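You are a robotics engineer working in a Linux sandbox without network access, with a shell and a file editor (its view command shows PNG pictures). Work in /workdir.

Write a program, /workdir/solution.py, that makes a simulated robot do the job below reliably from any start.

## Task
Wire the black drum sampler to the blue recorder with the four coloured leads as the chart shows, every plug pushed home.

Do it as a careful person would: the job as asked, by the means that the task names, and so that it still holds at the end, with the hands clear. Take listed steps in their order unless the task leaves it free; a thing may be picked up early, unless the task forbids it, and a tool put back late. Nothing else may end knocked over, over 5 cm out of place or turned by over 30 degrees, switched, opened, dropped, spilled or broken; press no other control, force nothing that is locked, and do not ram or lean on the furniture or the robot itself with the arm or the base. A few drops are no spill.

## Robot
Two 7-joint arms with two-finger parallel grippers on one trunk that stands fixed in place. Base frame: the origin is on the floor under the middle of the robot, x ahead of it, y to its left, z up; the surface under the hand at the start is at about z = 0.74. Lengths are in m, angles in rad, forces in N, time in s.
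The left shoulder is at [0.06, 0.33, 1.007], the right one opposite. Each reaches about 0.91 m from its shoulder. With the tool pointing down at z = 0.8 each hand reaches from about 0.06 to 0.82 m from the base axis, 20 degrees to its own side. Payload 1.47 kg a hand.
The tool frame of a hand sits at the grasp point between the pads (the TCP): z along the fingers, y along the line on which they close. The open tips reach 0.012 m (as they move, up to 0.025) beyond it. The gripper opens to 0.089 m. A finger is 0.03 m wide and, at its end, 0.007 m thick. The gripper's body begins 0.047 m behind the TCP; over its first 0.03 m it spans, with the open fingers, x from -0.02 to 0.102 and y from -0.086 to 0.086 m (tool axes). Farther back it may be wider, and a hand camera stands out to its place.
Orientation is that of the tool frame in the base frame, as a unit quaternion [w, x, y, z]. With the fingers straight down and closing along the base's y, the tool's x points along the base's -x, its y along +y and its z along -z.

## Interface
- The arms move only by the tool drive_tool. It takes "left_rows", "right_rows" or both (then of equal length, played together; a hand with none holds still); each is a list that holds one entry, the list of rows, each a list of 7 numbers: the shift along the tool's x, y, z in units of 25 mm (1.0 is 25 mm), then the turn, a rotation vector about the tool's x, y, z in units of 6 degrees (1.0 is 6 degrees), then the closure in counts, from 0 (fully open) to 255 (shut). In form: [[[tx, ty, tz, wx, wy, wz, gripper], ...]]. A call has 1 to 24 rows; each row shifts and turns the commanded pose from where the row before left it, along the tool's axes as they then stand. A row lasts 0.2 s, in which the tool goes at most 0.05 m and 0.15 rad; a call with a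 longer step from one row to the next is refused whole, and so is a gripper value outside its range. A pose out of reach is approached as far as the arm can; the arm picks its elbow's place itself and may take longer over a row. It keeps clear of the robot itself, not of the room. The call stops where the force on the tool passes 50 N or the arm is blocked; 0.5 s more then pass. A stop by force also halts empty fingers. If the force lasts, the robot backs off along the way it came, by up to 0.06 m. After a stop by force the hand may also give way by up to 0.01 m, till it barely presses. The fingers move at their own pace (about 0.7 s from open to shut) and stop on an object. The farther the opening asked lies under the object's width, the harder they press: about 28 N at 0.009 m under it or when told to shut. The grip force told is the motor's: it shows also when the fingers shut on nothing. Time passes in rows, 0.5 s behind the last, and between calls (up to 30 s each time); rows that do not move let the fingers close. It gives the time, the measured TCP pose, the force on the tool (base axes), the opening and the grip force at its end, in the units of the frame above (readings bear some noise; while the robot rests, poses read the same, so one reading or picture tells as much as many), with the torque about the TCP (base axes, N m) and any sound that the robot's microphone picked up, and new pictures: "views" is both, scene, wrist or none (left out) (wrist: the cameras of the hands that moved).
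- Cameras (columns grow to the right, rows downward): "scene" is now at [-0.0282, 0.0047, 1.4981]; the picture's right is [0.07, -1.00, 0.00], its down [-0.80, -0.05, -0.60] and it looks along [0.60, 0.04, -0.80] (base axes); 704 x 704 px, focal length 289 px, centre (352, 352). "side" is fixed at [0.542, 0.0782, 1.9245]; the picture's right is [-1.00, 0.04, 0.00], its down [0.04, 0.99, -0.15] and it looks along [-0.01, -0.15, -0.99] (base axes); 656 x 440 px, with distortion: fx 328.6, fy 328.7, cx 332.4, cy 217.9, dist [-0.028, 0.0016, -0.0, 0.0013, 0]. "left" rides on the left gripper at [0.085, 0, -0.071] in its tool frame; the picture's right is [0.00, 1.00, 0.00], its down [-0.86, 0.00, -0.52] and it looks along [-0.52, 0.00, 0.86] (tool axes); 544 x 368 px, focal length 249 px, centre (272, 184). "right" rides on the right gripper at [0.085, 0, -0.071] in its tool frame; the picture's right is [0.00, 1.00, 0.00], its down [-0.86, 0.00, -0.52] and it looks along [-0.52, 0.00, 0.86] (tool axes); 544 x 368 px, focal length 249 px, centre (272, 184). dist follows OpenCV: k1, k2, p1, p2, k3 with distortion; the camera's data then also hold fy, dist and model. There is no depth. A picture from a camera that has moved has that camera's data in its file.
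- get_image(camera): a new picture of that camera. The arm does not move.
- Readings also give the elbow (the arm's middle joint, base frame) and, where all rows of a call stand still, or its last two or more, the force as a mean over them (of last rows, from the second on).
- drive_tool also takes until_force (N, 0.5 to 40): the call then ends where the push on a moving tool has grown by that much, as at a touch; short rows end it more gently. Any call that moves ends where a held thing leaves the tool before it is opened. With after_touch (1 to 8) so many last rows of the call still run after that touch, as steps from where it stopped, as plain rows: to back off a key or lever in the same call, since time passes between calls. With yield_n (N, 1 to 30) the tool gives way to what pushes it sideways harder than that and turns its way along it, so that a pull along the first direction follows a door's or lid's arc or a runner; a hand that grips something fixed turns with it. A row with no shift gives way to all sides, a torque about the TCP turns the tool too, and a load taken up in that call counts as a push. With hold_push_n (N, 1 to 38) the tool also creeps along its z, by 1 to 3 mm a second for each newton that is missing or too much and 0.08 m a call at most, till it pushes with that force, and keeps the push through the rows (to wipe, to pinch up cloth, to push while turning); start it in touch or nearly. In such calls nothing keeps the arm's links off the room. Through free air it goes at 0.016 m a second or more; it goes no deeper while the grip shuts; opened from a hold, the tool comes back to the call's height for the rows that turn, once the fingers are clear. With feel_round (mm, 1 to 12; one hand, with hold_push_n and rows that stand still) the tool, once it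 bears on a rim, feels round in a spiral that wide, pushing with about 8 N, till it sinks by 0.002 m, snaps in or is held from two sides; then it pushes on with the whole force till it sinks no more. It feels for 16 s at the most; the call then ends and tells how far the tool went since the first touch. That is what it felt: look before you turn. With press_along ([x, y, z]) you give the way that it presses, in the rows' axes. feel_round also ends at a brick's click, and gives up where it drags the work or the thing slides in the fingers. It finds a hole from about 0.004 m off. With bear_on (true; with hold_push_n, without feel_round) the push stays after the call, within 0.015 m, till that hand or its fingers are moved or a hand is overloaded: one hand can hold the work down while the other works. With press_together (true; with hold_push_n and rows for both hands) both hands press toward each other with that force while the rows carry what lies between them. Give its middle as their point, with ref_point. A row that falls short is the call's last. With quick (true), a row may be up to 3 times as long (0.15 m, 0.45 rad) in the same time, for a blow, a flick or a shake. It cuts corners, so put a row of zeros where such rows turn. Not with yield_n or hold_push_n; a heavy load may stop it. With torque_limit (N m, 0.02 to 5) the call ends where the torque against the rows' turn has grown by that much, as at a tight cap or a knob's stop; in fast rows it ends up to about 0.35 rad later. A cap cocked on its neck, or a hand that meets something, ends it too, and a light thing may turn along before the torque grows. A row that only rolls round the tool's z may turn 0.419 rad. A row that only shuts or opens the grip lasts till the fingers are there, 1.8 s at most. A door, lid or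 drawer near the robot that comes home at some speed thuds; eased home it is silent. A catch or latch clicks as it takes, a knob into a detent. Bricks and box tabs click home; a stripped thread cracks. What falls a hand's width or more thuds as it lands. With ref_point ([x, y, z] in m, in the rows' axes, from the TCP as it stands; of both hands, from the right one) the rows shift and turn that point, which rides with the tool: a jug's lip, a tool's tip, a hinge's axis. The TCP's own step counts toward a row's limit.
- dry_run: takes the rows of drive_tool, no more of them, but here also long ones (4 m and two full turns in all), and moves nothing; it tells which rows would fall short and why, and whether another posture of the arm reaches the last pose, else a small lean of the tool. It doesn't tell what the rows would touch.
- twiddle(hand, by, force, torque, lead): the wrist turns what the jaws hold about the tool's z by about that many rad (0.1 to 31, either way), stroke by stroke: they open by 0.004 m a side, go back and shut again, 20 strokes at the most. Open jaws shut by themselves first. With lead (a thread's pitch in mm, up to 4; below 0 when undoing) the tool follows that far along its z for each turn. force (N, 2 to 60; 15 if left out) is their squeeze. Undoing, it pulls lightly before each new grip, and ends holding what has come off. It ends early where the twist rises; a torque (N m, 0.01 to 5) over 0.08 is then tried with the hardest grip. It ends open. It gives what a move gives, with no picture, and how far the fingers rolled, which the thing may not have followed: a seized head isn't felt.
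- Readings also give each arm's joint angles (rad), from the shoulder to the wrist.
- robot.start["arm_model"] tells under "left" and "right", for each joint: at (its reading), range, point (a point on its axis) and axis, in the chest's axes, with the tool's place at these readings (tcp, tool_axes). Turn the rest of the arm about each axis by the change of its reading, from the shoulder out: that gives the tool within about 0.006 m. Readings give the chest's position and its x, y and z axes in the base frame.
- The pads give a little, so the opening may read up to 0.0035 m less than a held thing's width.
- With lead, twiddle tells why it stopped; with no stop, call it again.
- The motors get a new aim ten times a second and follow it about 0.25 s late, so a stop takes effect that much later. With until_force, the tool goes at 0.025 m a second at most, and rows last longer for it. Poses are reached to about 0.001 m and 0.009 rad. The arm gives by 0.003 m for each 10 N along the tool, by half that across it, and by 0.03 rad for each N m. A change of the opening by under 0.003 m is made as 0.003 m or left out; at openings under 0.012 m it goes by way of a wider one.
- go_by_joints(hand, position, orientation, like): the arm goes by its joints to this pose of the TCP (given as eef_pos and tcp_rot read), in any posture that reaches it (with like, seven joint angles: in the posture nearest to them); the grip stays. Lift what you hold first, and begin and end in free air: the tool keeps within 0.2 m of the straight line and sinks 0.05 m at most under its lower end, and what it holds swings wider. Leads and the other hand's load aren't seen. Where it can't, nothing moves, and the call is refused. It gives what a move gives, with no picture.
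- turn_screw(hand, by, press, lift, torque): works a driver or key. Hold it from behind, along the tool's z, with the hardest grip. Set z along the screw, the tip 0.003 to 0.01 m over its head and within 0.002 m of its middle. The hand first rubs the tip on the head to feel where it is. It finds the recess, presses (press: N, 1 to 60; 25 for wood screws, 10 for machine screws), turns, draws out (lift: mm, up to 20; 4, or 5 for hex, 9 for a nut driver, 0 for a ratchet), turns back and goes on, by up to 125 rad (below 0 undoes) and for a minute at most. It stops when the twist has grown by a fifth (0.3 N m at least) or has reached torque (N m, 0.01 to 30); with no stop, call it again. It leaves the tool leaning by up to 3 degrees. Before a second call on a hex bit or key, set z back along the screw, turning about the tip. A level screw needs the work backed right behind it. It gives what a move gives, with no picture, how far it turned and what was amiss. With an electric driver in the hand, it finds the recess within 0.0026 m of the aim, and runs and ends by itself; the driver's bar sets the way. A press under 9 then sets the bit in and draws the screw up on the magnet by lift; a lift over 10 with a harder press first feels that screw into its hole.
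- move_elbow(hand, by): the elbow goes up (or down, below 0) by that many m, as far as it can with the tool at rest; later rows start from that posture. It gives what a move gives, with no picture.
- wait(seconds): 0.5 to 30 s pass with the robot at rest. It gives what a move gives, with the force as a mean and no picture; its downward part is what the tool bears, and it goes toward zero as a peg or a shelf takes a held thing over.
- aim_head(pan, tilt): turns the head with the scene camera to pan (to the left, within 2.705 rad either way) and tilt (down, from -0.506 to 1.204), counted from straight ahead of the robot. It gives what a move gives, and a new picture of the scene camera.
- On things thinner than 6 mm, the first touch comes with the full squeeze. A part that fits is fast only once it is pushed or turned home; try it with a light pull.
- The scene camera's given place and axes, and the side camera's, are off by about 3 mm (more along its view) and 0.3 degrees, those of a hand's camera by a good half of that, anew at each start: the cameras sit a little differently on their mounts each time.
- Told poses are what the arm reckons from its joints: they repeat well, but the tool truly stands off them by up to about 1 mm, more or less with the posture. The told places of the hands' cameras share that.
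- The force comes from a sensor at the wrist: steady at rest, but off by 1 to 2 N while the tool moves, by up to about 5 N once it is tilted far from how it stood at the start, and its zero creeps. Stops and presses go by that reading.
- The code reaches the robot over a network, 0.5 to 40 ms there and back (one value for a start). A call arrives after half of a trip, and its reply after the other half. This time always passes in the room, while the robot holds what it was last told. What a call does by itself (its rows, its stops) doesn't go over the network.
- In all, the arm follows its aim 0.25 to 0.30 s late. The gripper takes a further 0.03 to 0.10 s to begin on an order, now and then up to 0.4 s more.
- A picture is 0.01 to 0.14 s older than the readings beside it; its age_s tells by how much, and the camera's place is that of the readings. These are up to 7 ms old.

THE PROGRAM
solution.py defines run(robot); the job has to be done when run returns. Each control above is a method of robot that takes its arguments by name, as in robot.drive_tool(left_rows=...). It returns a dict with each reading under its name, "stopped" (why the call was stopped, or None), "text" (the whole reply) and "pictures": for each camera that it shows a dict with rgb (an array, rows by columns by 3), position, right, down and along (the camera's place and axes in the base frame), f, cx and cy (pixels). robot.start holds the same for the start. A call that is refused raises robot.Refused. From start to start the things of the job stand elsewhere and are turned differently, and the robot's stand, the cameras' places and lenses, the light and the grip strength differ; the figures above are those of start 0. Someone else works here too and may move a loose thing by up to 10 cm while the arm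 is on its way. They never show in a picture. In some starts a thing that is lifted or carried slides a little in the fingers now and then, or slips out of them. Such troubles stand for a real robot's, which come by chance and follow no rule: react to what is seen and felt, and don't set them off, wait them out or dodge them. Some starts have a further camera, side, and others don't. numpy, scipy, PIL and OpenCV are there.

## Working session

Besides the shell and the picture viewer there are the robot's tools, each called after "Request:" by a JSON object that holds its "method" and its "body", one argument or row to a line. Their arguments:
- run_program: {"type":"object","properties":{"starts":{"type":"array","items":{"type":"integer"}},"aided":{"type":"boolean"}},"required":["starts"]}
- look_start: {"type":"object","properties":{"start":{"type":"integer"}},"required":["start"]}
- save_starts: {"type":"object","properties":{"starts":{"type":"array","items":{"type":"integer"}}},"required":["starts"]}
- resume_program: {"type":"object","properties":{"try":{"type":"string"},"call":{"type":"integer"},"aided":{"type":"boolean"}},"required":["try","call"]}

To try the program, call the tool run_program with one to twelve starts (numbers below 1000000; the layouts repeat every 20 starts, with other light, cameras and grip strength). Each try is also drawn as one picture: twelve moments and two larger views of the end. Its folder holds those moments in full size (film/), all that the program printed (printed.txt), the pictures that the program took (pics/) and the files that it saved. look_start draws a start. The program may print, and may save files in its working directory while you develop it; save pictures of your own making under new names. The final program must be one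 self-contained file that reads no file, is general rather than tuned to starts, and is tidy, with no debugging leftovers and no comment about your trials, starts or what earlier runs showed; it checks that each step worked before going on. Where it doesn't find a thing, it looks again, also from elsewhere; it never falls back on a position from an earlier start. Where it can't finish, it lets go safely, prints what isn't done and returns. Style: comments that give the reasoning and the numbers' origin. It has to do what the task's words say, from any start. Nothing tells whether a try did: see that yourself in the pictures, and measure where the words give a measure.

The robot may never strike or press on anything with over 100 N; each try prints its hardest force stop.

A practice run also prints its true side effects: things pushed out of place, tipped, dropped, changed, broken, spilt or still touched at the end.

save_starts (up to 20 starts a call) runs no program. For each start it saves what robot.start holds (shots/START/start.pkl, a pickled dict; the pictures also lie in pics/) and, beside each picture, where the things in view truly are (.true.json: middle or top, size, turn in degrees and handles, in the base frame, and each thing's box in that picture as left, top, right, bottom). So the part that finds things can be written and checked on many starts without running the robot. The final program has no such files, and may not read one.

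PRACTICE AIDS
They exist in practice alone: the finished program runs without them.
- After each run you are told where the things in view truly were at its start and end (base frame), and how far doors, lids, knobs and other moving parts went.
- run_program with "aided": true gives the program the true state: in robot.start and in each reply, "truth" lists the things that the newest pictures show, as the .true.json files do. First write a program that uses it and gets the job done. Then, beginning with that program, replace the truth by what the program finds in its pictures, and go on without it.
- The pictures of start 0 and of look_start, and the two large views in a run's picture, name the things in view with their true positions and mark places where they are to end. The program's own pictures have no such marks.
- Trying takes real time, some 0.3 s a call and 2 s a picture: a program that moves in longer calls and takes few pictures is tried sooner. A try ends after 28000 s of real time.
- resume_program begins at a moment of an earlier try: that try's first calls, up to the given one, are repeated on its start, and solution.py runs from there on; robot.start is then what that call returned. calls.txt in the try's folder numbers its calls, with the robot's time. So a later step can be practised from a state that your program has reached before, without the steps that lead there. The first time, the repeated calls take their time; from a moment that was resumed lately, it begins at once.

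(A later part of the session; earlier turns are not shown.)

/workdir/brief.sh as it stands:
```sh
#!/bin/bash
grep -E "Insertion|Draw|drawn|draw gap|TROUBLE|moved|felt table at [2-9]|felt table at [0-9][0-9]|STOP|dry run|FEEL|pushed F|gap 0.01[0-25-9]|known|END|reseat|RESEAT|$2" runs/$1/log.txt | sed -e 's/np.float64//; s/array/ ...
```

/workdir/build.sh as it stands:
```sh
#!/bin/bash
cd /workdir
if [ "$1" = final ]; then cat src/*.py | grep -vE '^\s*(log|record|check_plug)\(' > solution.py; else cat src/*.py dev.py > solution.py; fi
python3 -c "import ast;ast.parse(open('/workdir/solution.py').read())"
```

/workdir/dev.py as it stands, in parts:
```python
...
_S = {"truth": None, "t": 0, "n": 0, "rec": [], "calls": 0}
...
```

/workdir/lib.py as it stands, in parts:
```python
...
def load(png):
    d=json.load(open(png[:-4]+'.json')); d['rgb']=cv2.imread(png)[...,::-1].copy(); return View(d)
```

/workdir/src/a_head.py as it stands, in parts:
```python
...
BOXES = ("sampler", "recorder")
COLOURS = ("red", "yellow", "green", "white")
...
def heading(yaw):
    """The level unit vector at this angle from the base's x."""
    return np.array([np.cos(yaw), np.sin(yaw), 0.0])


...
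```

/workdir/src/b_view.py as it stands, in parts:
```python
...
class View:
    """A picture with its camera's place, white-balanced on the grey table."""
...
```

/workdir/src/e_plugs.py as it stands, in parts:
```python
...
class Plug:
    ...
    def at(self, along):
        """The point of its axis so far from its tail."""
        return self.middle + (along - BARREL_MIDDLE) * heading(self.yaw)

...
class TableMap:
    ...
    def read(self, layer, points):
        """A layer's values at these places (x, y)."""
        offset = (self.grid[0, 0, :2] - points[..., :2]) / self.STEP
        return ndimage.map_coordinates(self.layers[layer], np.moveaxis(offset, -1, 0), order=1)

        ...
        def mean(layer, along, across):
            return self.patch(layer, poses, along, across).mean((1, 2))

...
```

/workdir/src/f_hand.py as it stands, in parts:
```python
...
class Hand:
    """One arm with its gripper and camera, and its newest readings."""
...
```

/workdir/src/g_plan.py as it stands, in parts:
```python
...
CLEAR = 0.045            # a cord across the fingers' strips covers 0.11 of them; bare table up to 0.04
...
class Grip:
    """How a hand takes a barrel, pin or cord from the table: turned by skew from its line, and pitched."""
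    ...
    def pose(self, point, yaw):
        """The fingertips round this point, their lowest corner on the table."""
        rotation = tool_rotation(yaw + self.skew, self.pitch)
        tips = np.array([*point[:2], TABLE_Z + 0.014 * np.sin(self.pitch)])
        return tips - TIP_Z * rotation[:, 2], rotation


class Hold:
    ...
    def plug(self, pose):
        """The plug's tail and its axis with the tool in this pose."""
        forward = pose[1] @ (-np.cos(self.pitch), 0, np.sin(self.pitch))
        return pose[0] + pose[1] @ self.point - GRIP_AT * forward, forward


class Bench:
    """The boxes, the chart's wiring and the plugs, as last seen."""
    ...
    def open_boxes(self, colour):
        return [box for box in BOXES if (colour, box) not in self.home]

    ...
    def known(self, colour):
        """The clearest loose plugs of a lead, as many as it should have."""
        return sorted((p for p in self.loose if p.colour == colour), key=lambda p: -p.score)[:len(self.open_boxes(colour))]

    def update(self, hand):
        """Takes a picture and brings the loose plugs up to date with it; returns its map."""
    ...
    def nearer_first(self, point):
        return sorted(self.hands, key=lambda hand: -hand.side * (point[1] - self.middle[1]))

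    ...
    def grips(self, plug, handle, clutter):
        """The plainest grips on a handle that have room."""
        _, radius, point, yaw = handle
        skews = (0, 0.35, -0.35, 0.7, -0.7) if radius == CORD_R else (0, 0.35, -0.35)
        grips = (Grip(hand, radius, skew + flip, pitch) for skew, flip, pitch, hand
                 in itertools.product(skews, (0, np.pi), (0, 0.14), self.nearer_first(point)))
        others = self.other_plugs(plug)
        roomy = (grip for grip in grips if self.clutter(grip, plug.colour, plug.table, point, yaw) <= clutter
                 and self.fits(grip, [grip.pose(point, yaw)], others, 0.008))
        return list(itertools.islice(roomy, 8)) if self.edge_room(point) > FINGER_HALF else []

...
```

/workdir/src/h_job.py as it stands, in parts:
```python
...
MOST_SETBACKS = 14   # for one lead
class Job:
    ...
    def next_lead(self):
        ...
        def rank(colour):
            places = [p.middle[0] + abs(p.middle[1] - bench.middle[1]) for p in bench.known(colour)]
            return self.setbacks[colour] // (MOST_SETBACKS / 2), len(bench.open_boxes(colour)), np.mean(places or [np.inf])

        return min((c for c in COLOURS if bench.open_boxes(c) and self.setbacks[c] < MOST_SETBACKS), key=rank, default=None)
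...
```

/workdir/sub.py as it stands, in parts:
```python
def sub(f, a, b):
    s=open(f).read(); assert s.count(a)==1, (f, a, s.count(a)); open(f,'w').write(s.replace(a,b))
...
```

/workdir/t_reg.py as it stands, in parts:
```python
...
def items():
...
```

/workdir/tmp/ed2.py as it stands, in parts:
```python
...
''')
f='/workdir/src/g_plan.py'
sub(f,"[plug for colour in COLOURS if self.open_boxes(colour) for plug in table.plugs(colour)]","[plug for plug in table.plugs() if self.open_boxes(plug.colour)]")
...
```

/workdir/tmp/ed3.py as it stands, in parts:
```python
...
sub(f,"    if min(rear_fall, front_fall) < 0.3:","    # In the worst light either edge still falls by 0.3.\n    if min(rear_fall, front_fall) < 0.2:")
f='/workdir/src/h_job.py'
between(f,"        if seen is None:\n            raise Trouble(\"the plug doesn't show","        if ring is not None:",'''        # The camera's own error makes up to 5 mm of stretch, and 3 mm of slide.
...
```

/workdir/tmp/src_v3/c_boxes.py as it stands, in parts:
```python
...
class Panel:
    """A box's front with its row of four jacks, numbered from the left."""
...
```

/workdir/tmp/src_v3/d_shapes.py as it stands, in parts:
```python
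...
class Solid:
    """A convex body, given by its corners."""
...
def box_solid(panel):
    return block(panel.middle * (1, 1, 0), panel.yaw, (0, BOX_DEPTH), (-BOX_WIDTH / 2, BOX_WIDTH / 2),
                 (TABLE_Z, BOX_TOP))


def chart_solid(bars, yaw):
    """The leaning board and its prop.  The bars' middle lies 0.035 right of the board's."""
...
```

```bash
cd /workdir && cat >> dev.py <<'EOF'
_work_on = Job.work_on
def _saving(self, colour):
    b = self.bench
    _pk.dump(dict(panels={h.name: {k: (*p.middle, p.yaw) for k, p in v.items()} for h, v in b.panels.items()}, wiring=b.wiring, middle=b.middle,
                  solids=[s.corners for s in b.solids], home=b.home, seated={k: (h.name, p) for k, (h, p) in self.seated.items()},
                  last_seen=self.last_seen, setbacks=self.setbacks, hands=[(h.resting, h.closure) for h in self.hands]), open("state%04d.pkl" % _S["calls"], "wb"))
    _work_on(self, colour)
Job.work_on = _saving
def _restore(job, path):
    d = _pk.load(open(path, "rb")); b = job.bench; H = {h.name: h for h in job.hands}
    b.panels = {H[n]: {k: Panel(*p) for k, p in v.items()} for n, v in d["panels"].items()}
    b.wiring, b.middle, b.home, b.solids = d["wiring"], d["middle"], d["home"], [Solid(c) for c in d["solids"]]
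    job.seated = {k: (H[n], p) for k, (n, p) in d["seated"].items()}; job.last_seen, job.setbacks = d["last_seen"], d["setbacks"]
    for h, (r, c) in zip(job.hands, d["hands"]): h.resting, h.closure = r, c
EOF
python3 - <<'EOF'
from sub import *
f='src/h_job.py'
sub(f,"""            places = [p.middle[0] + abs(p.middle[1] - bench.middle[1]) for p in bench.known(colour)]
            return self.setbacks[colour] // (MOST_SETBACKS / 2), len(bench.open_boxes(colour)), np.mean(places or [np.inf])
""","""            places = [plug.middle for plug in bench.known(colour)] or [self.last_seen.get(colour, (np.inf, 0))]
            return (self.setbacks[colour] // (MOST_SETBACKS / 2), len(bench.open_boxes(colour)),
                    np.mean([place[0] + abs(place[1] - bench.middle[1]) for place in places]))
""")
EOF
cat > t_state.py <<'EOF'
"""t_state.py layout colour home(e.g. 'yr' missing list) png... : plans offline"""
import pickle, glob, sys, time, json
exec(''.join(open(f).read() for f in sorted(glob.glob('src/[a-g]_*.py'))))
np.set_printoptions(precision=3,suppress=True)
L=pickle.load(open('sv/layouts.pkl','rb'))
class R: start=pickle.load(open('shots/0/start.pkl','rb'))
R.start['stopped']=None
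s=int(sys.argv[1]); colour=sys.argv[2]
pan={k:Panel(*v) for k,v in L[s]['panels'].items()}
H=[Hand(R,'left'),Hand(R,'right')]; B=Bench(H); B.panels={h:pan for h in H}; B.middle=(pan['sampler'].middle+pan['recorder'].middle)/2
B.solids=[box_solid(p) for p in pan.values()]+[chart_solid(L[s]['chart']+[-0.02,-0.035,0.023],0)]
B.wiring={c:dict(sampler=a,recorder=b) for c,(a,b) in zip(COLOURS,[(0,2),(1,0),(2,3),(3,1)])}
B.home={(c,b) for c in COLOURS for b in BOXES if c[0]+b[0] in sys.argv[3].split(',')}
for f in sys.argv[4:]:
    f='runs/'+f; d=json.load(open(f+'.json')); d['rgb']=cv2.imread(f+'.png')[...,::-1].copy(); v=View(d)
    C=np.array([[0,1,0],[-.86,0,-.52],[-.52,0,.86]]); C/=np.linalg.norm(C,axis=1)[:,None]; Rm=v.axes.T@C
    h=H['right' in f]; h.pose=v.position-Rm@[0.085,0,-0.071],Rm; h.gap=0.034; h.look=lambda:v; B.loose=[]; B.update(h)
    for p in B.known(colour):
        print(f[-9:],p.middle[:2]-B.middle[:2],round(p.yaw,2),round(float(p.score),2)); box=B.open_boxes(colour)[0]
        for fn,cl in ((B.insertions,CLEAR),(B.draws,CLEAR),(B.draws,1),(B.hauls,CLEAR),(B.hauls,1),(B.insertions,1)):
            q=next(fn(p,box,cl),None)
            if q: print('   ',fn.__name__,cl,q.grip.hand.name,'r',q.grip.radius,'along %.3f'%((q.point-p.at(0))@heading(p.yaw)),'skew %.2f pitch %.2f'%(q.grip.skew,q.grip.pitch),q.end[:2]-B.middle[:2] if hasattr(q,'end') else '')
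EOF
P="020_start32/pics/407_right 020_start32/pics/411_right 020_start32/pics/443_right"; python3 t_state.py 12 yellow rs,rr,gs,gr,ws,wr,yr $P
python3 - <<'EOF'
from sub import *
f='src/g_plan.py'
sub(f,"0.014 * np.sin(self.pitch)","0.014 * abs(np.sin(self.pitch))")
sub(f,"""        grips = (Grip(hand, radius, skew + flip, pitch) for skew, flip, pitch, hand
                 in itertools.product(skews, (0, np.pi), (0, 0.14), self.nearer_first(point)))
""","""        # Close to a box, the gripper's body has to lean away from it.
        grips = (Grip(hand, radius, skew + flip, pitch) for pitches in ((0, 0.14), (-0.4, 0.4))
                 for skew, flip, pitch, hand in itertools.product(skews, (0, np.pi), pitches, self.nearer_first(point)))
""")
EOF
echo; python3 t_state.py 12 yellow rs,rr,gs,gr,ws,wr,yr $P; python3 t_plan.py
```

```text
407_right [-0.049 -0.181] -1.0 0.85
411_right [-0.05  -0.182] -1.14 0.66
    hauls 0.045 right r 0.002 along -0.119 skew 0.00 pitch 0.00 [ 0.1   -0.314]
    hauls 1 right r 0.002 along -0.119 skew 0.00 pitch 0.00 [ 0.1   -0.314]

407_right [-0.049 -0.181] -1.0 0.85
411_right [-0.05  -0.182] -1.14 0.66
    draws 0.045 right r 0.0032 along 0.067 skew -0.35 pitch -0.40 [-0.09  -0.239]
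    hauls 0.045 right r 0.0032 along 0.067 skew -0.35 pitch -0.40 [-0.127 -0.36 ]
    hauls 1 right r 0.002 along -0.119 skew 0.00 pitch 0.00 [ 0.1   -0.314]
0 3.8s r r Y[ d7 [ 2 -8] sk0.3 t0.8] y(-0.4,0,0) G[ d3 [-7 -2] sk-0.3 t0.0] g(0,0,-0.25) w w
1 2.5s r r(0,0,-0.25) Y[ d8 [-13   5] sk0.7 t0.0] y(0,0,0.25) G[ d3 [-7 -2] sk0.0 t0.0] g(0,0,-0.5) w(0,0.14,0) w(0,0.14,0)
2 3.3s r r Y[ d3 [-4  1] sk0.0 t0.0] y G[ d3 [-4  0] sk0.0 t0.0] g(0,0,-0.25) W[ d7 [ 7 -1] sk0.3 t0.0] w
3 3.4s R[c d3 [10  0] sk3.1 t0.0] r(0.2,0,0) Y[ d3 [-4  1] sk0.0 t0.0] y g g(0,0,-0.25) w w
4 0.9s r r Y[ d7 [ 6 -3] sk0.3 t0.0] y g(0,0.14,0) g w w
5 0.8s r r y(0.4,0.28,0) y g G[c d3 [-7 -1] sk0.3 t0.0] w w
6 1.2s r r y(0.4,0.14,0) y G[ d3 [-7 -2] sk-0.3 t0.0] g(0,0,-0.25) w(-0.4,0,0) w(-0.4,0,0)
7 1.6s r r(0,0,-0.5) y(0,0.28,0) Y[c d3 [-4 -9] sk0.0 t0.0] g g(0,0,-0.5) w w
8 1.9s R[c d8 [-3 -2] sk0.0 t0.0] R[c d3 [0 7] sk0.0 t0.0] y y g g W[c d3 [-4  0] sk0.0 t0.0] w(-0.2,0,0)
9 0.1s r r y y(0,0,0.25) g g w w
10 0.7s r(0.2,0,0) r(0.4,0,-0.25) y(0,0,0.25) y(0,0.28,0.5) g g(0,0,-0.25) W[ d3 [-3 -2] sk0.0 t0.0] W[ d3 [-6 -4] sk3.1 t0.0]
11 0.1s r(0,0.14,0) r y y g g w w
12 0.6s r r(0.2,0.14,0) Y[ d14 [-18  -2] sk0.7 t0.0] y(0.2,0.28,0.25) g g(0,0,-0.5) w(0,0.14,0) w(0,0.14,0.25)
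13 1.4s r r y(0.2,0,0) Y[c d7 [ 3 -6] sk0.3 t0.0] g g(0,0,-0.25) w w
14 0.1s r r y(0.2,0.14,0) y(0,0,0.25) g(0,0.14,0) g w w
15 0.6s r r y y G[ d3 [-4 -1] sk0.0 t0.0] g w w
16 1.1s r r y(0.2,0.28,0) y G[ d3 [-7  1] sk0.0 t0.0] g(0,0,-0.25) w w
17 0.1s r r(0,0,-0.25) y y g g(0,0,-0.25) w w
18 0.7s r(0,0.28,0) r(0,0.14,0) y y(0,0,0.25) g G[c d3 [-4  1] sk0.0 t0.0] w(-0.2,0.14,0) w(-0.2,0.28,0)
19 0.1s r r(0.2,0,0) y(0.2,0,0) y g g w w
```

```bash
cd /workdir && ./build.sh
```

```text
(no output)
```

Request:
{"method": "run_program", "body": {
  "starts": [40,42,43,44,47,48,50,52,53,55,58,59],
  "aided": false
}}

```text
start 40: the program ran to its end; ended at 709 s after 425 calls; force stops 0; side effects: none; picture: runs/025_start40/film.png
truly, at the start (base frame, m): red lead middle [0.407, 0.349, 0.743]; red plug middle [0.52, 0.443, 0.747], turned -61.0 degrees; red plug middle [0.547, 0.395, 0.747], turned -61.0 degrees; yellow lead middle [0.619, -0.226, 0.743]; yellow plug middle [0.767, -0.251, 0.747], turned -125.0 degrees; yellow plug middle [0.735, -0.296, 0.747], turned -125.0 degrees; green lead middle [0.478, 0.213, 0.743]; green plug middle [0.604, 0.289, 0.747], turned -70.0 degrees; green plug middle [0.624, 0.237, 0.747], turned -70.0 degrees; white lead middle [0.573, -0.373, 0.743]; white plug middle [0.72, -0.386, 0.747], turned -106.0 degrees; white plug middle [0.705, -0.44, 0.747], turned -106.0 degrees
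truly, at the end (base frame, m): red lead middle [0.49, 0.026, 0.77]; red plug middle [0.583, -0.125, 0.785], turned -91.0 degrees; red plug middle [0.583, 0.165, 0.785], turned -90.0 degrees; yellow lead middle [0.461, 0.039, 0.761]; yellow plug middle [0.583, -0.045, 0.785], turned -90.0 degrees; yellow plug middle [0.583, 0.125, 0.785], turned -90.0 degrees; green lead middle [0.482, -0.04, 0.764]; green plug middle [0.583, -0.165, 0.785], turned -90.0 degrees; green plug middle [0.583, 0.085, 0.785], turned -90.0 degrees; white lead middle [0.456, -0.02, 0.766]; white plug middle [0.583, -0.085, 0.785], turned -90.0 degrees; white plug middle [0.583, 0.045, 0.785], turned -90.0 degrees; black pickup middle [0.466, -0.66, 0.755], turned -90.0 degrees; gold pickup middle [0.466, -0.75, 0.755], turned -90.0 degrees; pickup ring middle [0.576, -0.66, 0.744], turned -90.0 degrees; pickup ring middle [0.576, -0.75, 0.744], turned -90.0 degrees
green lead: the fingers shut on nothing; trying again

start 42: the program ran to its end; ended at 640 s after 401 calls; force stops 0; side effects: none; picture: runs/025_start42/film.png
truly, at the start (base frame, m): red lead middle [0.443, 0.352, 0.743]; red plug middle [0.589, 0.369, 0.747], turned -94.0 degrees; red plug middle [0.585, 0.313, 0.747], turned -94.0 degrees; yellow lead middle [0.405, -0.24, 0.743]; yellow plug middle [0.55, -0.269, 0.747], turned -112.0 degrees; yellow plug middle [0.529, -0.321, 0.747], turned -112.0 degrees; green lead middle [0.417, 0.186, 0.743]; green plug middle [0.558, 0.226, 0.747], turned -85.0 degrees; green plug middle [0.563, 0.171, 0.747], turned -85.0 degrees; white lead middle [0.538, -0.354, 0.743]; white plug middle [0.672, -0.29, 0.747], turned -103.0 degrees; white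 plug middle [0.659, -0.344, 0.747], turned -103.0 degrees
truly, at the end (base frame, m): red lead middle [0.421, -0.028, 0.778]; red plug middle [0.533, -0.175, 0.785], turned -90.0 degrees; red plug middle [0.533, 0.115, 0.785], turned -90.0 degrees; yellow lead middle [0.415, -0.011, 0.763]; yellow plug middle [0.533, -0.095, 0.785], turned -90.0 degrees; yellow plug middle [0.533, 0.075, 0.785], turned -90.0 degrees; green lead middle [0.459, -0.101, 0.771]; green plug middle [0.533, 0.035, 0.785], turned -90.0 degrees; green plug middle [0.533, -0.215, 0.785], turned -90.0 degrees; white lead middle [0.408, -0.071, 0.764]; white plug middle [0.533, -0.135, 0.785], turned -90.0 degrees; white plug middle [0.533, -0.005, 0.785], turned -90.0 degrees; black pickup middle [0.416, -0.71, 0.755], turned -90.0 degrees; pickup ring middle [0.526, -0.71, 0.744], turned -90.0 degrees; gold pickup middle [0.416, -0.8, 0.755], turned -90.0 degrees; pickup ring middle [0.526, -0.8, 0.744], turned -90.0 degrees
truly, parts that move: second window handle turns from 0 (shut) to 90 (open) degrees: 0 at the start, 0 to 0 on the way, 0 at the end

start 43: the program ran to its end; ended at 722 s after 449 calls; force stops 0; side effects: none; picture: runs/025_start43/film.png
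truly, at the start (base frame, m): red lead middle [0.452, 0.474, 0.741]; red plug middle [0.59, 0.421, 0.747], turned -122.0 degrees; red plug middle [0.56, 0.374, 0.747], turned -122.0 degrees; yellow lead middle [0.452, -0.198, 0.743]; yellow plug middle [0.597, -0.225, 0.747], turned -111.0 degrees; yellow plug middle [0.576, -0.277, 0.747], turned -111.0 degrees; green lead middle [0.521, 0.335, 0.743]; green plug middle [0.666, 0.315, 0.747], turned -109.0 degrees; green plug middle [0.648, 0.262, 0.747], turned -109.0 degrees; white lead middle [0.476, -0.388, 0.743]; white plug middle [0.617, -0.346, 0.747], turned -84.0 degrees; white plug middle [0.622, -0.402, 0.747], turned -84.0 degrees; wiring chart middle [0.827, 0.096, 0.873], turned -91.0 degrees
truly, at the end (base frame, m): red lead middle [0.506, 0.011, 0.769]; red plug middle [0.583, 0.165, 0.785], turned -90.0 degrees; red plug middle [0.583, -0.125, 0.785], turned -90.0 degrees; yellow lead middle [0.533, 0.075, 0.758]; yellow plug middle [0.583, 0.125, 0.785], turned -90.0 degrees; yellow plug middle [0.583, -0.045, 0.785], turned -90.0 degrees; green lead middle [0.49, -0.043, 0.759]; green plug middle [0.583, -0.165, 0.785], turned -90.0 degrees; green plug middle [0.583, 0.085, 0.785], turned -89.0 degrees; white lead middle [0.456, -0.019, 0.765]; white plug middle [0.583, -0.085, 0.785], turned -90.0 degrees; white plug middle [0.583, 0.045, 0.785], turned -90.0 degrees; black pickup middle [0.466, -0.66, 0.755], turned -90.0 degrees; gold pickup middle [0.466, -0.75, 0.755], turned -90.0 degrees; pickup ring middle [0.576, -0.66, 0.744], turned -90.0 degrees; pickup ring middle [0.576, -0.75, 0.744], turned -90.0 degrees
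white lead: the plug doesn't sit straight in the fingers; trying again
white lead: the fingers did not get down to the table; trying again
white lead: the fingers did not get down to the table; trying again

start 44: the program ran to its end; ended at 651 s after 396 calls; force stops 0; side effects: none; picture: runs/025_start44/film.png
truly, at the start (base frame, m): red lead middle [0.418, 0.379, 0.743]; red plug middle [0.564, 0.397, 0.747], turned -94.0 degrees; red plug middle [0.56, 0.341, 0.747], turned -94.0 degrees; yellow lead middle [0.569, -0.245, 0.743]; yellow plug middle [0.711, -0.209, 0.747], turned -87.0 degrees; yellow plug middle [0.715, -0.264, 0.747], turned -87.0 degrees; green lead middle [0.389, 0.275, 0.743]; green plug middle [0.535, 0.291, 0.747], turned -95.0 degrees; green plug middle [0.531, 0.235, 0.747], turned -95.0 degrees; white lead middle [0.454, -0.363, 0.743]; white plug middle [0.598, -0.396, 0.747], turned -114.0 degrees; white plug middle [0.575, -0.447, 0.747], turned -114.0 degrees
truly, at the end (base frame, m): red lead middle [0.451, 0.027, 0.766]; red plug middle [0.533, -0.125, 0.785], turned -91.0 degrees; red plug middle [0.533, 0.165, 0.785], turned -90.0 degrees; yellow lead middle [0.465, 0.078, 0.767]; yellow plug middle [0.533, 0.125, 0.785], turned -90.0 degrees; yellow plug middle [0.533, -0.045, 0.785], turned -90.0 degrees; green lead middle [0.436, -0.04, 0.767]; green plug middle [0.533, -0.165, 0.785], turned -90.0 degrees; green plug middle [0.533, 0.085, 0.785], turned -90.0 degrees; white lead middle [0.406, -0.018, 0.765]; white plug middle [0.533, -0.085, 0.785], turned -90.0 degrees; white plug middle [0.533, 0.045, 0.785], turned -89.0 degrees; black pickup middle [0.416, -0.66, 0.755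], turned -90.0 degrees; pickup ring middle [0.526, -0.66, 0.744], turned -90.0 degrees; gold pickup middle [0.416, -0.75, 0.755], turned -90.0 degrees; pickup ring middle [0.526, -0.75, 0.744], turned -90.0 degrees
truly, parts that move: second window handle turns from 0 (shut) to 90 (open) degrees: 0 at the start, 0 to 0 on the way, 0 at the end

start 47: the program ran to its end; ended at 673 s after 423 calls; force stops 0; side effects: none; picture: runs/025_start47/film.png
truly, at the start (base frame, m): red lead middle [0.585, 0.25, 0.744]; red plug middle [0.703, 0.338, 0.747], turned -64.0 degrees; red plug middle [0.728, 0.288, 0.747], turned -64.0 degrees; yellow lead middle [0.457, -0.369, 0.744]; yellow plug middle [0.597, -0.328, 0.747], turned -85.0 degrees; yellow plug middle [0.604, -0.383, 0.747], turned -85.0 degrees; green lead middle [0.459, 0.21, 0.743]; green plug middle [0.604, 0.185, 0.747], turned -111.0 degrees; green plug middle [0.584, 0.132, 0.747], turned -111.0 degrees; white lead middle [0.591, -0.405, 0.743]; white plug middle [0.738, -0.414, 0.747], turned -105.0 degrees; white plug middle [0.724, -0.468, 0.747], turned -105.0 degrees; wiring chart middle [0.828, 0.025, 0.873], turned -90.0 degrees
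truly, at the end (base frame, m): red lead middle [0.486, -0.094, 0.775]; red plug middle [0.583, -0.224, 0.785], turned -91.0 degrees; red plug middle [0.583, 0.065, 0.785], turned -90.0 degrees; yellow lead middle [0.465, -0.061, 0.765]; yellow plug middle [0.583, -0.145, 0.785], turned -90.0 degrees; yellow plug middle [0.583, 0.025, 0.785], turned -90.0 degrees; green lead middle [0.483, -0.139, 0.763]; green plug middle [0.583, -0.265, 0.785], turned -91.0 degrees; green plug middle [0.583, -0.015, 0.785], turned -90.0 degrees; white lead middle [0.456, -0.128, 0.764]; white plug middle [0.583, -0.185, 0.785], turned -90.0 degrees; white plug middle [0.583, -0.055, 0.785], turned -90.0 degrees; black pickup middle [0.466, -0.76, 0.755], turned -90.0 degrees; pickup ring middle [0.576, -0.76, 0.744], turned -90.0 degrees; gold pickup middle [0.466, -0.85, 0.755], turned -90.0 degrees; pickup ring middle [0.576, -0.85, 0.744], turned -90.0 degrees

start 48: the program ran to its end; ended at 797 s after 494 calls; force stops 0; side effects: none; picture: runs/025_start48/film.png
truly, at the start (base frame, m): red lead middle [0.302, 0.339, 0.742]; red plug middle [0.446, 0.37, 0.747], turned -89.0 degrees; red plug middle [0.447, 0.315, 0.747], turned -89.0 degrees; yellow lead middle [0.547, -0.321, 0.743]; yellow plug middle [0.643, -0.209, 0.747], turned -52.0 degrees; yellow plug middle [0.678, -0.253, 0.747], turned -52.0 degrees; green lead middle [0.415, 0.359, 0.744]; green plug middle [0.557, 0.385, 0.747], turned -87.0 degrees; green plug middle [0.56, 0.329, 0.747], turned -87.0 degrees; white lead middle [0.378, -0.402, 0.743]; white plug middle [0.48, -0.295, 0.747], turned -55.0 degrees; white plug middle [0.512, -0.341, 0.747], turned -54.0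 degrees; wiring chart middle [0.734, 0.188, 0.873], turned -90.0 degrees
truly, at the end (base frame, m): red lead middle [0.393, 0.07, 0.765]; red plug middle [0.483, -0.075, 0.785], turned -91.0 degrees; red plug middle [0.483, 0.215, 0.785], turned -89.0 degrees; yellow lead middle [0.363, 0.088, 0.766]; yellow plug middle [0.483, 0.005, 0.785], turned -90.0 degrees; yellow plug middle [0.483, 0.175, 0.785], turned -90.0 degrees; green lead middle [0.385, 0.014, 0.772]; green plug middle [0.483, -0.115, 0.785], turned -91.0 degrees; green plug middle [0.483, 0.135, 0.785], turned -90.0 degrees; white lead middle [0.357, 0.037, 0.761]; white plug middle [0.483, -0.035, 0.785], turned -90.0 degrees; white plug middle [0.483, 0.095, 0.785], turned -90.0 degrees; black pickup middle [0.366, -0.61, 0.755], turned -90.0 degrees; pickup ring middle [0.476, -0.61, 0.744], turned -90.0 degrees; gold pickup middle [0.366, -0.7, 0.755], turned -90.0 degrees; pickup ring middle [0.476, -0.7, 0.744], turned -90.0 degrees
truly, parts that move: second window handle turns from 0 (shut) to 90 (open) degrees: 0 at the start, 0 to 0 on the way, 0 at the end
red lead: the fingers shut on nothing; trying again
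red lead: the fingers did not get down to the table; trying again
white lead: the fingers did not get down to the table; trying again

start 50: the program ran to its end; ended at 642 s after 392 calls; force stops 0; side effects: none; picture: runs/025_start50/film.png
truly, at the start (base frame, m): red lead middle [0.53, 0.584, 0.737]; red plug middle [0.672, 0.543, 0.747], turned -118.0 degrees; red plug middle [0.645, 0.494, 0.747], turned -119.0 degrees; yellow lead middle [0.485, -0.222, 0.742]; yellow plug middle [0.607, -0.139, 0.747], turned -67.0 degrees; yellow plug middle [0.629, -0.19, 0.747], turned -67.0 degrees; green lead middle [0.62, 0.395, 0.743]; green plug middle [0.765, 0.423, 0.747], turned -90.0 degrees; green plug middle [0.764, 0.367, 0.747], turned -90.0 degrees; white lead middle [0.759, -0.26, 0.743]; white plug middle [0.853, -0.147, 0.747], turned -50.0 degrees; white plug middle [0.888, -0.189, 0.747], turned -50.0 degrees; black pickup middle [0.566, -0.56, 0.755], turned -90.0 degrees; gold pickup middle [0.566, -0.65, 0.755], turned -90.0 degrees
truly, at the end (base frame, m): red lead middle [0.604, 0.109, 0.773]; red plug middle [0.683, 0.265, 0.785], turned -89.0 degrees; red plug middle [0.683, -0.025, 0.785], turned -90.0 degrees; yellow lead middle [0.569, 0.139, 0.756]; yellow plug middle [0.683, 0.055, 0.785], turned -90.0 degrees; yellow plug middle [0.683, 0.225, 0.785], turned -89.0 degrees; green lead middle [0.584, 0.06, 0.762]; green plug middle [0.683, -0.065, 0.785], turned -91.0 degrees; green plug middle [0.683, 0.185, 0.785], turned -90.0 degrees; white lead middle [0.555, 0.08, 0.763]; white plug middle [0.683, 0.015, 0.785], turned -90.0 degrees; white plug middle [0.683, 0.145, 0.785], turned -89.0 degrees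; black pickup middle [0.566, -0.56, 0.755], turned -90.0 degrees; gold pickup middle [0.566, -0.65, 0.755], turned -90.0 degrees; pickup ring middle [0.676, -0.56, 0.744], turned -90.0 degrees; pickup ring middle [0.676, -0.65, 0.744], turned -90.0 degrees

start 52: the program ran to its end; ended at 613 s after 361 calls; force stops 0; side effects: none; picture: runs/025_start52/film.png
truly, at the start (base frame, m): red lead middle [0.623, 0.512, 0.742]; red plug middle [0.767, 0.479, 0.747], turned -114.0 degrees; red plug middle [0.744, 0.428, 0.747], turned -114.0 degrees; yellow lead middle [0.695, -0.167, 0.743]; yellow plug middle [0.845, -0.172, 0.747], turned -115.0 degrees; yellow plug middle [0.822, -0.223, 0.747], turned -115.0 degrees; green lead middle [0.552, 0.396, 0.743]; green plug middle [0.693, 0.353, 0.747], turned -118.0 degrees; green plug middle [0.667, 0.303, 0.747], turned -118.0 degrees; white lead middle [0.631, -0.317, 0.743]; white plug middle [0.777, -0.296, 0.747], turned -93.0 degrees; white plug middle [0.774, -0.352, 0.747], turned -93.0 degrees; gold pickup middle [0.566, -0.7, 0.755], turned -90.0 degrees; black pickup middle [0.566, -0.61, 0.755], turned -90.0 degrees; pickup ring middle [0.676, -0.7, 0.744], turned -90.0 degrees; pickup ring middle [0.676, -0.61, 0.744], turned -90.0 degrees
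truly, at the end (base frame, m): red lead middle [0.591, 0.061, 0.772]; red plug middle [0.683, 0.215, 0.785], turned -89.0 degrees; red plug middle [0.683, -0.074, 0.785], turned -91.0 degrees; yellow lead middle [0.585, 0.127, 0.761]; yellow plug middle [0.683, 0.175, 0.785], turned -89.0 degrees; yellow plug middle [0.683, 0.006, 0.785], turned -91.0 degrees; green lead middle [0.585, 0.008, 0.76]; green plug middle [0.683, -0.115, 0.785], turned -91.0 degrees; green plug middle [0.683, 0.135, 0.785], turned -89.0 degrees; white lead middle [0.563, 0.025, 0.76]; white plug middle [0.683, -0.035, 0.785], turned -90.0 degrees; white plug middle [0.683, 0.095, 0.785], turned -90.0 degrees; black pickup middle [0.566, -0.61, 0.755], turned -90.0 degrees; gold pickup middle [0.566, -0.7, 0.755], turned -90.0 degrees; pickup ring middle [0.676, -0.61, 0.744], turned -90.0 degrees; pickup ring middle [0.676, -0.7, 0.744], turned -90.0 degrees

start 53: the program ran to its end; ended at 622 s after 381 calls; force stops 0; side effects: none; picture: runs/025_start53/film.png
truly, at the start (base frame, m): red lead middle [0.528, 0.382, 0.743]; red plug middle [0.672, 0.406, 0.747], turned -89.0 degrees; red plug middle [0.673, 0.351, 0.747], turned -89.0 degrees; yellow lead middle [0.443, -0.279, 0.743]; yellow plug middle [0.589, -0.258, 0.747], turned -93.0 degrees; yellow plug middle [0.586, -0.314, 0.747], turned -93.0 degrees; green lead middle [0.438, 0.303, 0.743]; green plug middle [0.586, 0.299, 0.747], turned -100.0 degrees; green plug middle [0.572, 0.245, 0.747], turned -103.0 degrees; white lead middle [0.584, -0.338, 0.743]; white plug middle [0.732, -0.315, 0.747], turned -116.0 degrees; white plug middle [0.707, -0.365, 0.747], turned -116.0 degrees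; wiring chart middle [0.825, 0.169, 0.873], turned -90.0 degrees
truly, at the end (base frame, m): red lead middle [0.484, 0.026, 0.772]; red plug middle [0.583, -0.125, 0.785], turned -90.0 degrees; red plug middle [0.583, 0.165, 0.785], turned -90.0 degrees; yellow lead middle [0.465, 0.038, 0.76]; yellow plug middle [0.583, -0.045, 0.785], turned -90.0 degrees; yellow plug middle [0.583, 0.125, 0.785], turned -90.0 degrees; green lead middle [0.483, -0.042, 0.763]; green plug middle [0.583, -0.165, 0.785], turned -91.0 degrees; green plug middle [0.583, 0.085, 0.785], turned -89.0 degrees; white lead middle [0.457, -0.022, 0.773]; white plug middle [0.583, -0.085, 0.785], turned -90.0 degrees; white plug middle [0.583, 0.045, 0.785], turned -90.0 degrees; black pickup middle [0.466, -0.66, 0.755], turned -90.0 degrees; gold pickup middle [0.466, -0.75, 0.755], turned -90.0 degrees; pickup ring middle [0.576, -0.66, 0.744], turned -90.0 degrees; pickup ring middle [0.576, -0.75, 0.744], turned -90.0 degrees

start 55: the program ran to its end; ended at 577 s after 368 calls; force stops 0; side effects: none; picture: runs/025_start55/film.png
truly, at the start (base frame, m): red lead middle [0.35, 0.43, 0.743]; red plug middle [0.492, 0.467, 0.747], turned -86.0 degrees; red plug middle [0.496, 0.411, 0.747], turned -86.0 degrees; yellow lead middle [0.287, -0.125, 0.742]; yellow plug middle [0.432, -0.102, 0.747], turned -92.0 degrees; yellow plug middle [0.43, -0.157, 0.747], turned -92.0 degrees; green lead middle [0.338, 0.258, 0.743]; green plug middle [0.469, 0.325, 0.747], turned -74.0 degrees; green plug middle [0.485, 0.272, 0.747], turned -74.0 degrees; white lead middle [0.503, -0.238, 0.743]; white plug middle [0.648, -0.264, 0.747], turned -111.0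 degrees; white plug middle [0.628, -0.316, 0.747], turned -111.0 degrees; wiring chart middle [0.724, 0.101, 0.873], turned -87.0 degrees
truly, at the end (base frame, m): red lead middle [0.384, 0.076, 0.772]; red plug middle [0.483, -0.075, 0.785], turned -90.0 degrees; red plug middle [0.483, 0.215, 0.785], turned -90.0 degrees; yellow lead middle [0.365, 0.087, 0.76]; yellow plug middle [0.483, 0.005, 0.785], turned -90.0 degrees; yellow plug middle [0.483, 0.175, 0.785], turned -90.0 degrees; green lead middle [0.418, 0.001, 0.77]; green plug middle [0.483, 0.135, 0.785], turned -90.0 degrees; green plug middle [0.483, -0.115, 0.785], turned -90.0 degrees; white lead middle [0.356, 0.031, 0.769]; white plug middle [0.483, -0.035, 0.785], turned -90.0 degrees; white plug middle [0.483, 0.095, 0.785], turned -89.0 degrees; black pickup middle [0.366, -0.61, 0.755], turned -90.0 degrees; pickup ring middle [0.476, -0.61, 0.744], turned -90.0 degrees; gold pickup middle [0.366, -0.7, 0.755], turned -90.0 degrees; pickup ring middle [0.476, -0.7, 0.744], turned -90.0 degrees
truly, parts that move: second window handle turns from 0 (shut) to 90 (open) degrees: 0 at the start, 0 to 0 on the way, 0 at the end

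start 58: the program ran to its end; ended at 625 s after 366 calls; force stops 0; side effects: none; picture: runs/025_start58/film.png
truly, at the start (base frame, m): red lead middle [0.66, 0.383, 0.743]; red plug middle [0.789, 0.452, 0.747], turned -73.0 degrees; red plug middle [0.806, 0.399, 0.747], turned -73.0 degrees; yellow lead middle [0.591, -0.321, 0.743]; yellow plug middle [0.724, -0.258, 0.747], turned -76.0 degrees; yellow plug middle [0.738, -0.313, 0.747], turned -76.0 degrees; green lead middle [0.446, 0.323, 0.742]; green plug middle [0.592, 0.317, 0.747], turned -104.0 degrees; green plug middle [0.583, 0.268, 0.747], turned -101.0 degrees; white lead middle [0.671, -0.506, 0.743]; white plug middle [0.773, -0.399, 0.747], turned -54.0 degrees; white plug middle [0.805, -0.445, 0.747], turned -54.0 degrees; black pickup middle [0.516, -0.66, 0.755], turned -90.0 degrees; gold pickup middle [0.516, -0.75, 0.755], turned -90.0 degrees; pickup ring middle [0.626, -0.66, 0.744], turned -90.0 degrees; pickup ring middle [0.626, -0.75, 0.744], turned -90.0 degrees
truly, at the end (base frame, m): red lead middle [0.534, 0.026, 0.772]; red plug middle [0.633, -0.125, 0.785], turned -90.0 degrees; red plug middle [0.633, 0.165, 0.785], turned -90.0 degrees; yellow lead middle [0.517, 0.04, 0.758]; yellow plug middle [0.633, -0.045, 0.785], turned -90.0 degrees; yellow plug middle [0.633, 0.125, 0.785], turned -89.0 degrees; green lead middle [0.536, -0.044, 0.762]; green plug middle [0.633, -0.165, 0.785], turned -90.0 degrees; green plug middle [0.633, 0.085, 0.785], turned -90.0 degrees; white lead middle [0.506, -0.02, 0.767]; white plug middle [0.633, -0.085, 0.785], turned -90.0 degrees; white plug middle [0.633, 0.045, 0.785], turned -90.0 degrees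; black pickup middle [0.516, -0.66, 0.755], turned -90.0 degrees; gold pickup middle [0.516, -0.75, 0.755], turned -90.0 degrees; pickup ring middle [0.626, -0.66, 0.744], turned -90.0 degrees; pickup ring middle [0.626, -0.75, 0.744], turned -90.0 degrees

start 59: the program ran to its end; ended at 585 s after 350 calls; force stops 0; side effects: none; picture: runs/025_start59/film.png
truly, at the start (base frame, m): red lead middle [0.511, 0.473, 0.742]; red plug middle [0.655, 0.444, 0.747], turned -113.0 degrees; red plug middle [0.634, 0.393, 0.747], turned -113.0 degrees; yellow lead middle [0.549, -0.261, 0.743]; yellow plug middle [0.696, -0.264, 0.747], turned -102.0 degrees; yellow plug middle [0.684, -0.319, 0.747], turned -102.0 degrees; green lead middle [0.424, 0.359, 0.743]; green plug middle [0.559, 0.298, 0.747], turned -125.0 degrees; green plug middle [0.527, 0.253, 0.747], turned -125.0 degrees; white lead middle [0.472, -0.411, 0.743]; white plug middle [0.619, -0.398, 0.747], turned -96.0 degrees; white plug middle [0.613, -0.454, 0.747], turned -96.0 degrees; wiring chart middle [0.782, 0.14, 0.873], turned -89.0 degrees
truly, at the end (base frame, m): red lead middle [0.44, 0.011, 0.777]; red plug middle [0.533, 0.165, 0.785], turned -89.0 degrees; red plug middle [0.533, -0.125, 0.785], turned -91.0 degrees; yellow lead middle [0.417, 0.014, 0.764]; yellow plug middle [0.533, -0.045, 0.785], turned -90.0 degrees; yellow plug middle [0.533, 0.125, 0.785], turned -89.0 degrees; green lead middle [0.433, -0.041, 0.761]; green plug middle [0.533, -0.165, 0.785], turned -91.0 degrees; green plug middle [0.533, 0.085, 0.785], turned -89.0 degrees; white lead middle [0.411, -0.026, 0.76]; white plug middle [0.533, -0.085, 0.785], turned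 -90.0 degrees; white plug middle [0.533, 0.045, 0.785], turned -90.0 degrees; black pickup middle [0.416, -0.66, 0.755], turned -90.0 degrees; pickup ring middle [0.526, -0.66, 0.744], turned -90.0 degrees; gold pickup middle [0.416, -0.75, 0.755], turned -90.0 degrees; pickup ring middle [0.526, -0.75, 0.744], turned -90.0 degrees
truly, parts that move: second window handle turns from 0 (shut) to 90 (open) degrees: 0 at the start, 0 to 0 on the way, 0 at the end
```

View /workdir/runs/025_start43/film.png

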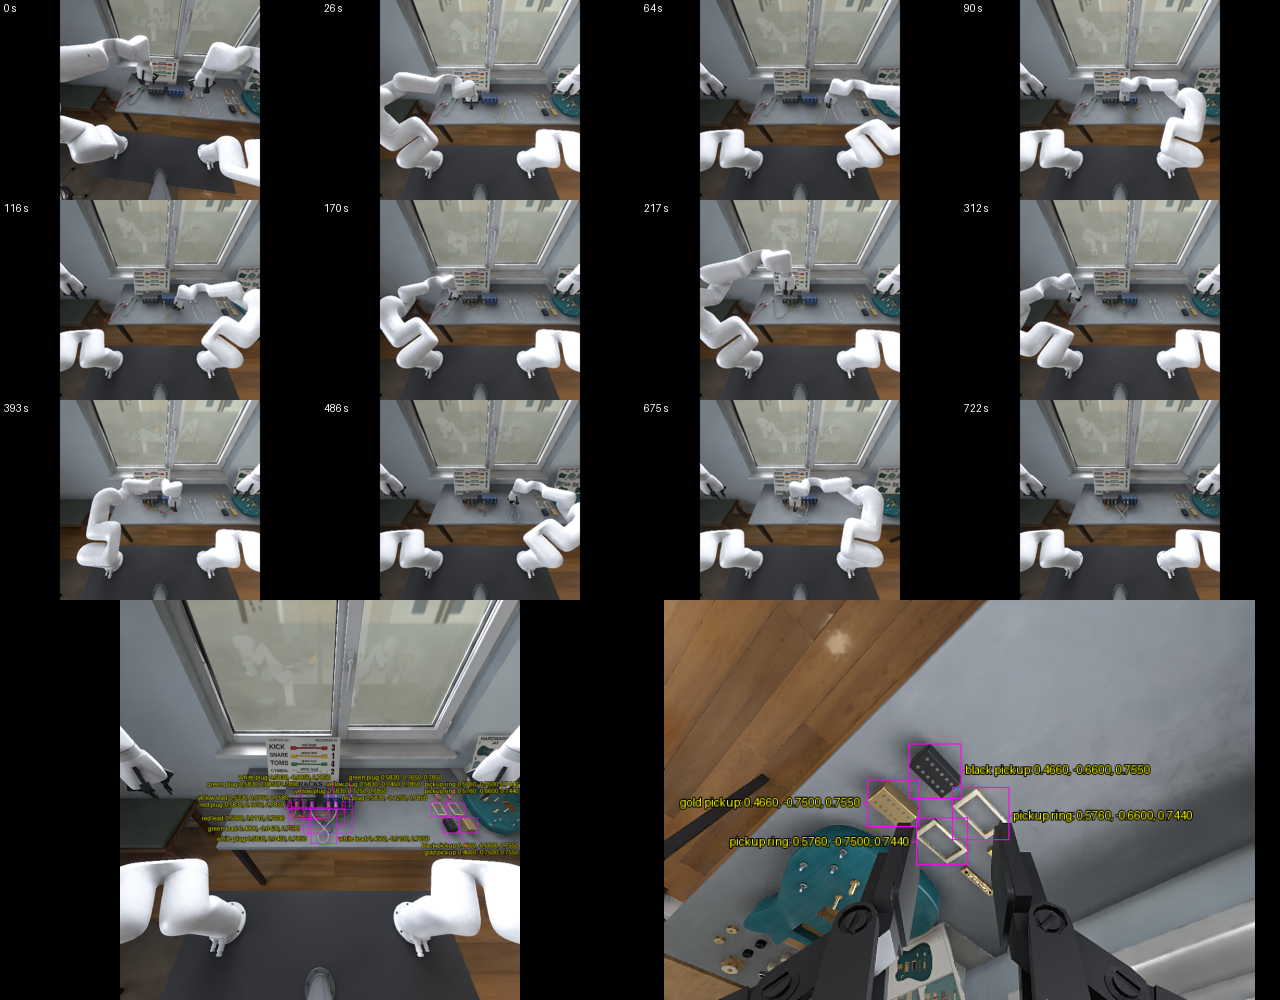

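```bash
cd /workdir; ./brief.sh 025_start43 " aim|inspect" | tail -18 | cut -c1-125; echo; ./brief.sh 025_start40 "HOOK" | sed -n 2,9p | cut -c1-125; echo; ./brief.sh 025_start48 "HOOK" | cut -c1-125; grep -c -E "FEEL|PRESS|HOOK|pushed False" runs/025*/log.txt | tr '\n' ' '
```

```text
 462.0 #291   aim None [-0.   0.2  0.3]
 485.7 #298 TROUBLE the plug doesn't sit straight in the fingers
 501.0 #307 white recorder Ins i right at [ 0.015 -0.354] -0.04 skew 0.2 pitch 0.14 along 0.024 0.0
 510.0 #315   felt table at 8.5 True
 510.0 #315 TROUBLE the fingers did not get down to the table
 525.4 #323 white recorder Draw d right at [ 0.014 -0.353] -0.05 skew 0.35 pitch 0.4 along 0.024 
 533.8 #329   felt table at 7.1 True
 533.8 #329 TROUBLE the fingers did not get down to the table
 546.6 #337 white recorder Draw d right at [ 0.014 -0.354] -0.05 along 0.067 
 560.1 #347   draw gap 0.0064
 562.7 #348   drawn False 0.0059 expect [ 0.054 -0.356]
 573.3 #356 white recorder Ins i right at [ 0.052 -0.358] -0.1 along 0.024 0.0
 611.2 #375   aim [ 0.   7.7 -2.7] [0. 0. 0.]
 636.6 #399 white sampler Ins i right at [-0.04  -0.386] -0.77 along 0.024 0.0
 681.0 #419   aim None [-0.   0.2  0. ]
 708.7 #441 inspect sampler {'r': -0.3, 'y': 0.6, 'g': -0.0, 'w': -0.0}
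 717.3 #447 inspect recorder {'r': -2.1, 'y': -1.8, 'g': -2.1, 'w': -1.8}
 721.9 #449 END

  52.8 #41 green sampler Draw d left at [0.025 0.234] 0.33 skew 0.35 pitch -0.4 along 0.067 
  65.7 #49   draw gap 0.0
  65.7 #49 TROUBLE the fingers shut on nothing
  82.3 #58 green sampler Draw d left at [0.029 0.221] 0.6 skew -0.7 pitch 0.14 along -0.032 
  97.0 #66   draw gap 0.0042
 100.8 #67   drawn False 0.0034 expect [-0.04   0.216]
 111.8 #75 green sampler Ins i left at [-0.034  0.192] 0.34 skew 0 pitch 0.14 along 0.024 0.0
 161.3 #109 green recorder Ins i left at [0.005 0.286] 0.23 along 0.024 -0.25

  48.3 #38 known [2, 2, 2, 2]
  48.3 #39 red sampler Draw d right at [-0.051  0.264] -0.0 along -0.080 
  61.7 #46   felt table at 4.1 True
  63.4 #48   draw gap 0.0
  63.4 #48 TROUBLE the fingers shut on nothing
  78.2 #56 red sampler Ins i left at [-0.053  0.321] 0.03 along 0.024 0.0
  88.6 #62   felt table at 3.1 True
  88.6 #62 TROUBLE the fingers did not get down to the table
 101.0 #70 red sampler Draw d left at [-0.053  0.321] 0.02 along 0.024 
 105.4 #72   moved
 105.4 #73 red sampler Draw d left at [-0.052  0.32 ] 0.01 along -0.032 
 120.3 #81   draw gap 0.0041
 124.2 #82   drawn False 0.0041 expect [-0.052  0.39 ]
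 136.5 #90 red sampler Draw d left at [-0.054  0.382] -0.12 along -0.032 
 148.2 #98   draw gap 0.0041
 150.8 #99   drawn False 0.0041 expect [-0.09   0.366]
 161.6 #107 red sampler Ins i left at [-0.078  0.353] -0.09 along 0.024 0.0
 164.1 #109   moved
 164.1 #110 red sampler Draw d left at [-0.077  0.353] -0.1 along -0.032 
 180.1 #121   draw gap 0.0041
 184.0 #122   drawn False 0.0041 expect [-0.037  0.41 ]
 192.2 #126 green sampler Ins i left at [0.044 0.363] 0.04 along 0.024 0.0
 195.2 #129   moved
 198.0 #133 red sampler Draw d left at [-0.04   0.403] -0.19 along -0.032 
 210.9 #141   draw gap 0.0041
 213.5 #142   drawn False 0.0041 expect [-0.077  0.389]
 224.8 #150 red sampler Ins i left at [-0.053  0.267] -0.34 along 0.024 0.0
 256.3 #169   FEEL ROUND 4.9
 259.6 #170    > STOP stopped in row 4 (left hand): it sank and bears again, or is held from two sides; the commanded pose is
 276.9 #188 red recorder Ins i left at [-0.069  0.396] 0.49 along 0.024 0.0
 346.5 #225 white recorder Ins i right at [-0.018 -0.35 ] 0.58 along 0.024 0.0
 405.2 #261 white sampler Ins i right at [ 0.007 -0.391] -0.44 skew -0.4 pitch 0 along 0.024 0.0
 415.3 #267   felt table at 3.5 True
 415.3 #267 TROUBLE the fingers did not get down to the table
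 428.0 #275 white sampler Draw d right at [ 0.006 -0.39 ] -0.43 along -0.032 
 443.2 #286   draw gap 0.0041
 447.0 #287   drawn False 0.0041 expect [-0.055 -0.355]
 458.5 #295 white sampler Ins i right at [-0.056 -0.359] -0.58 along 0.024 0.0
 523.1 #331 green sampler Ins i left at [0.024 0.3  ] -0.45 along 0.024 0.0
 527.3 #334   moved
 527.3 #335 green sampler Ins i left at [-0.044  0.238] 1.15 skew 0.2 pitch 0 along 0.024 0.0
 583.9 #374 green recorder Ins i left at [-0.126  0.206] 1.26 along 0.024 0.0
 645.1 #409 yellow recorder Ins i right at [ 0.15  -0.261] 0.59 along 0.024 0.0
 710.5 #447 yellow sampler Ins i right at [ 0.058 -0.284] -0.41 along 0.024 0.0
 797.0 #494 END
runs/025_start40/log.txt:0 runs/025_start42/log.txt:1 runs/025_start43/log.txt:0 runs/025_start44/log.txt:0 runs/025_start47/log.txt:3 runs/025_start48/log.txt:1 runs/025_start50/log.txt:0 runs/025_start52/log.txt:0 runs/025_start53/log.txt:0 runs/025_start55/log.txt:0 runs/025_start58/log.txt:0 runs/025_start59/log.txt:0 
```

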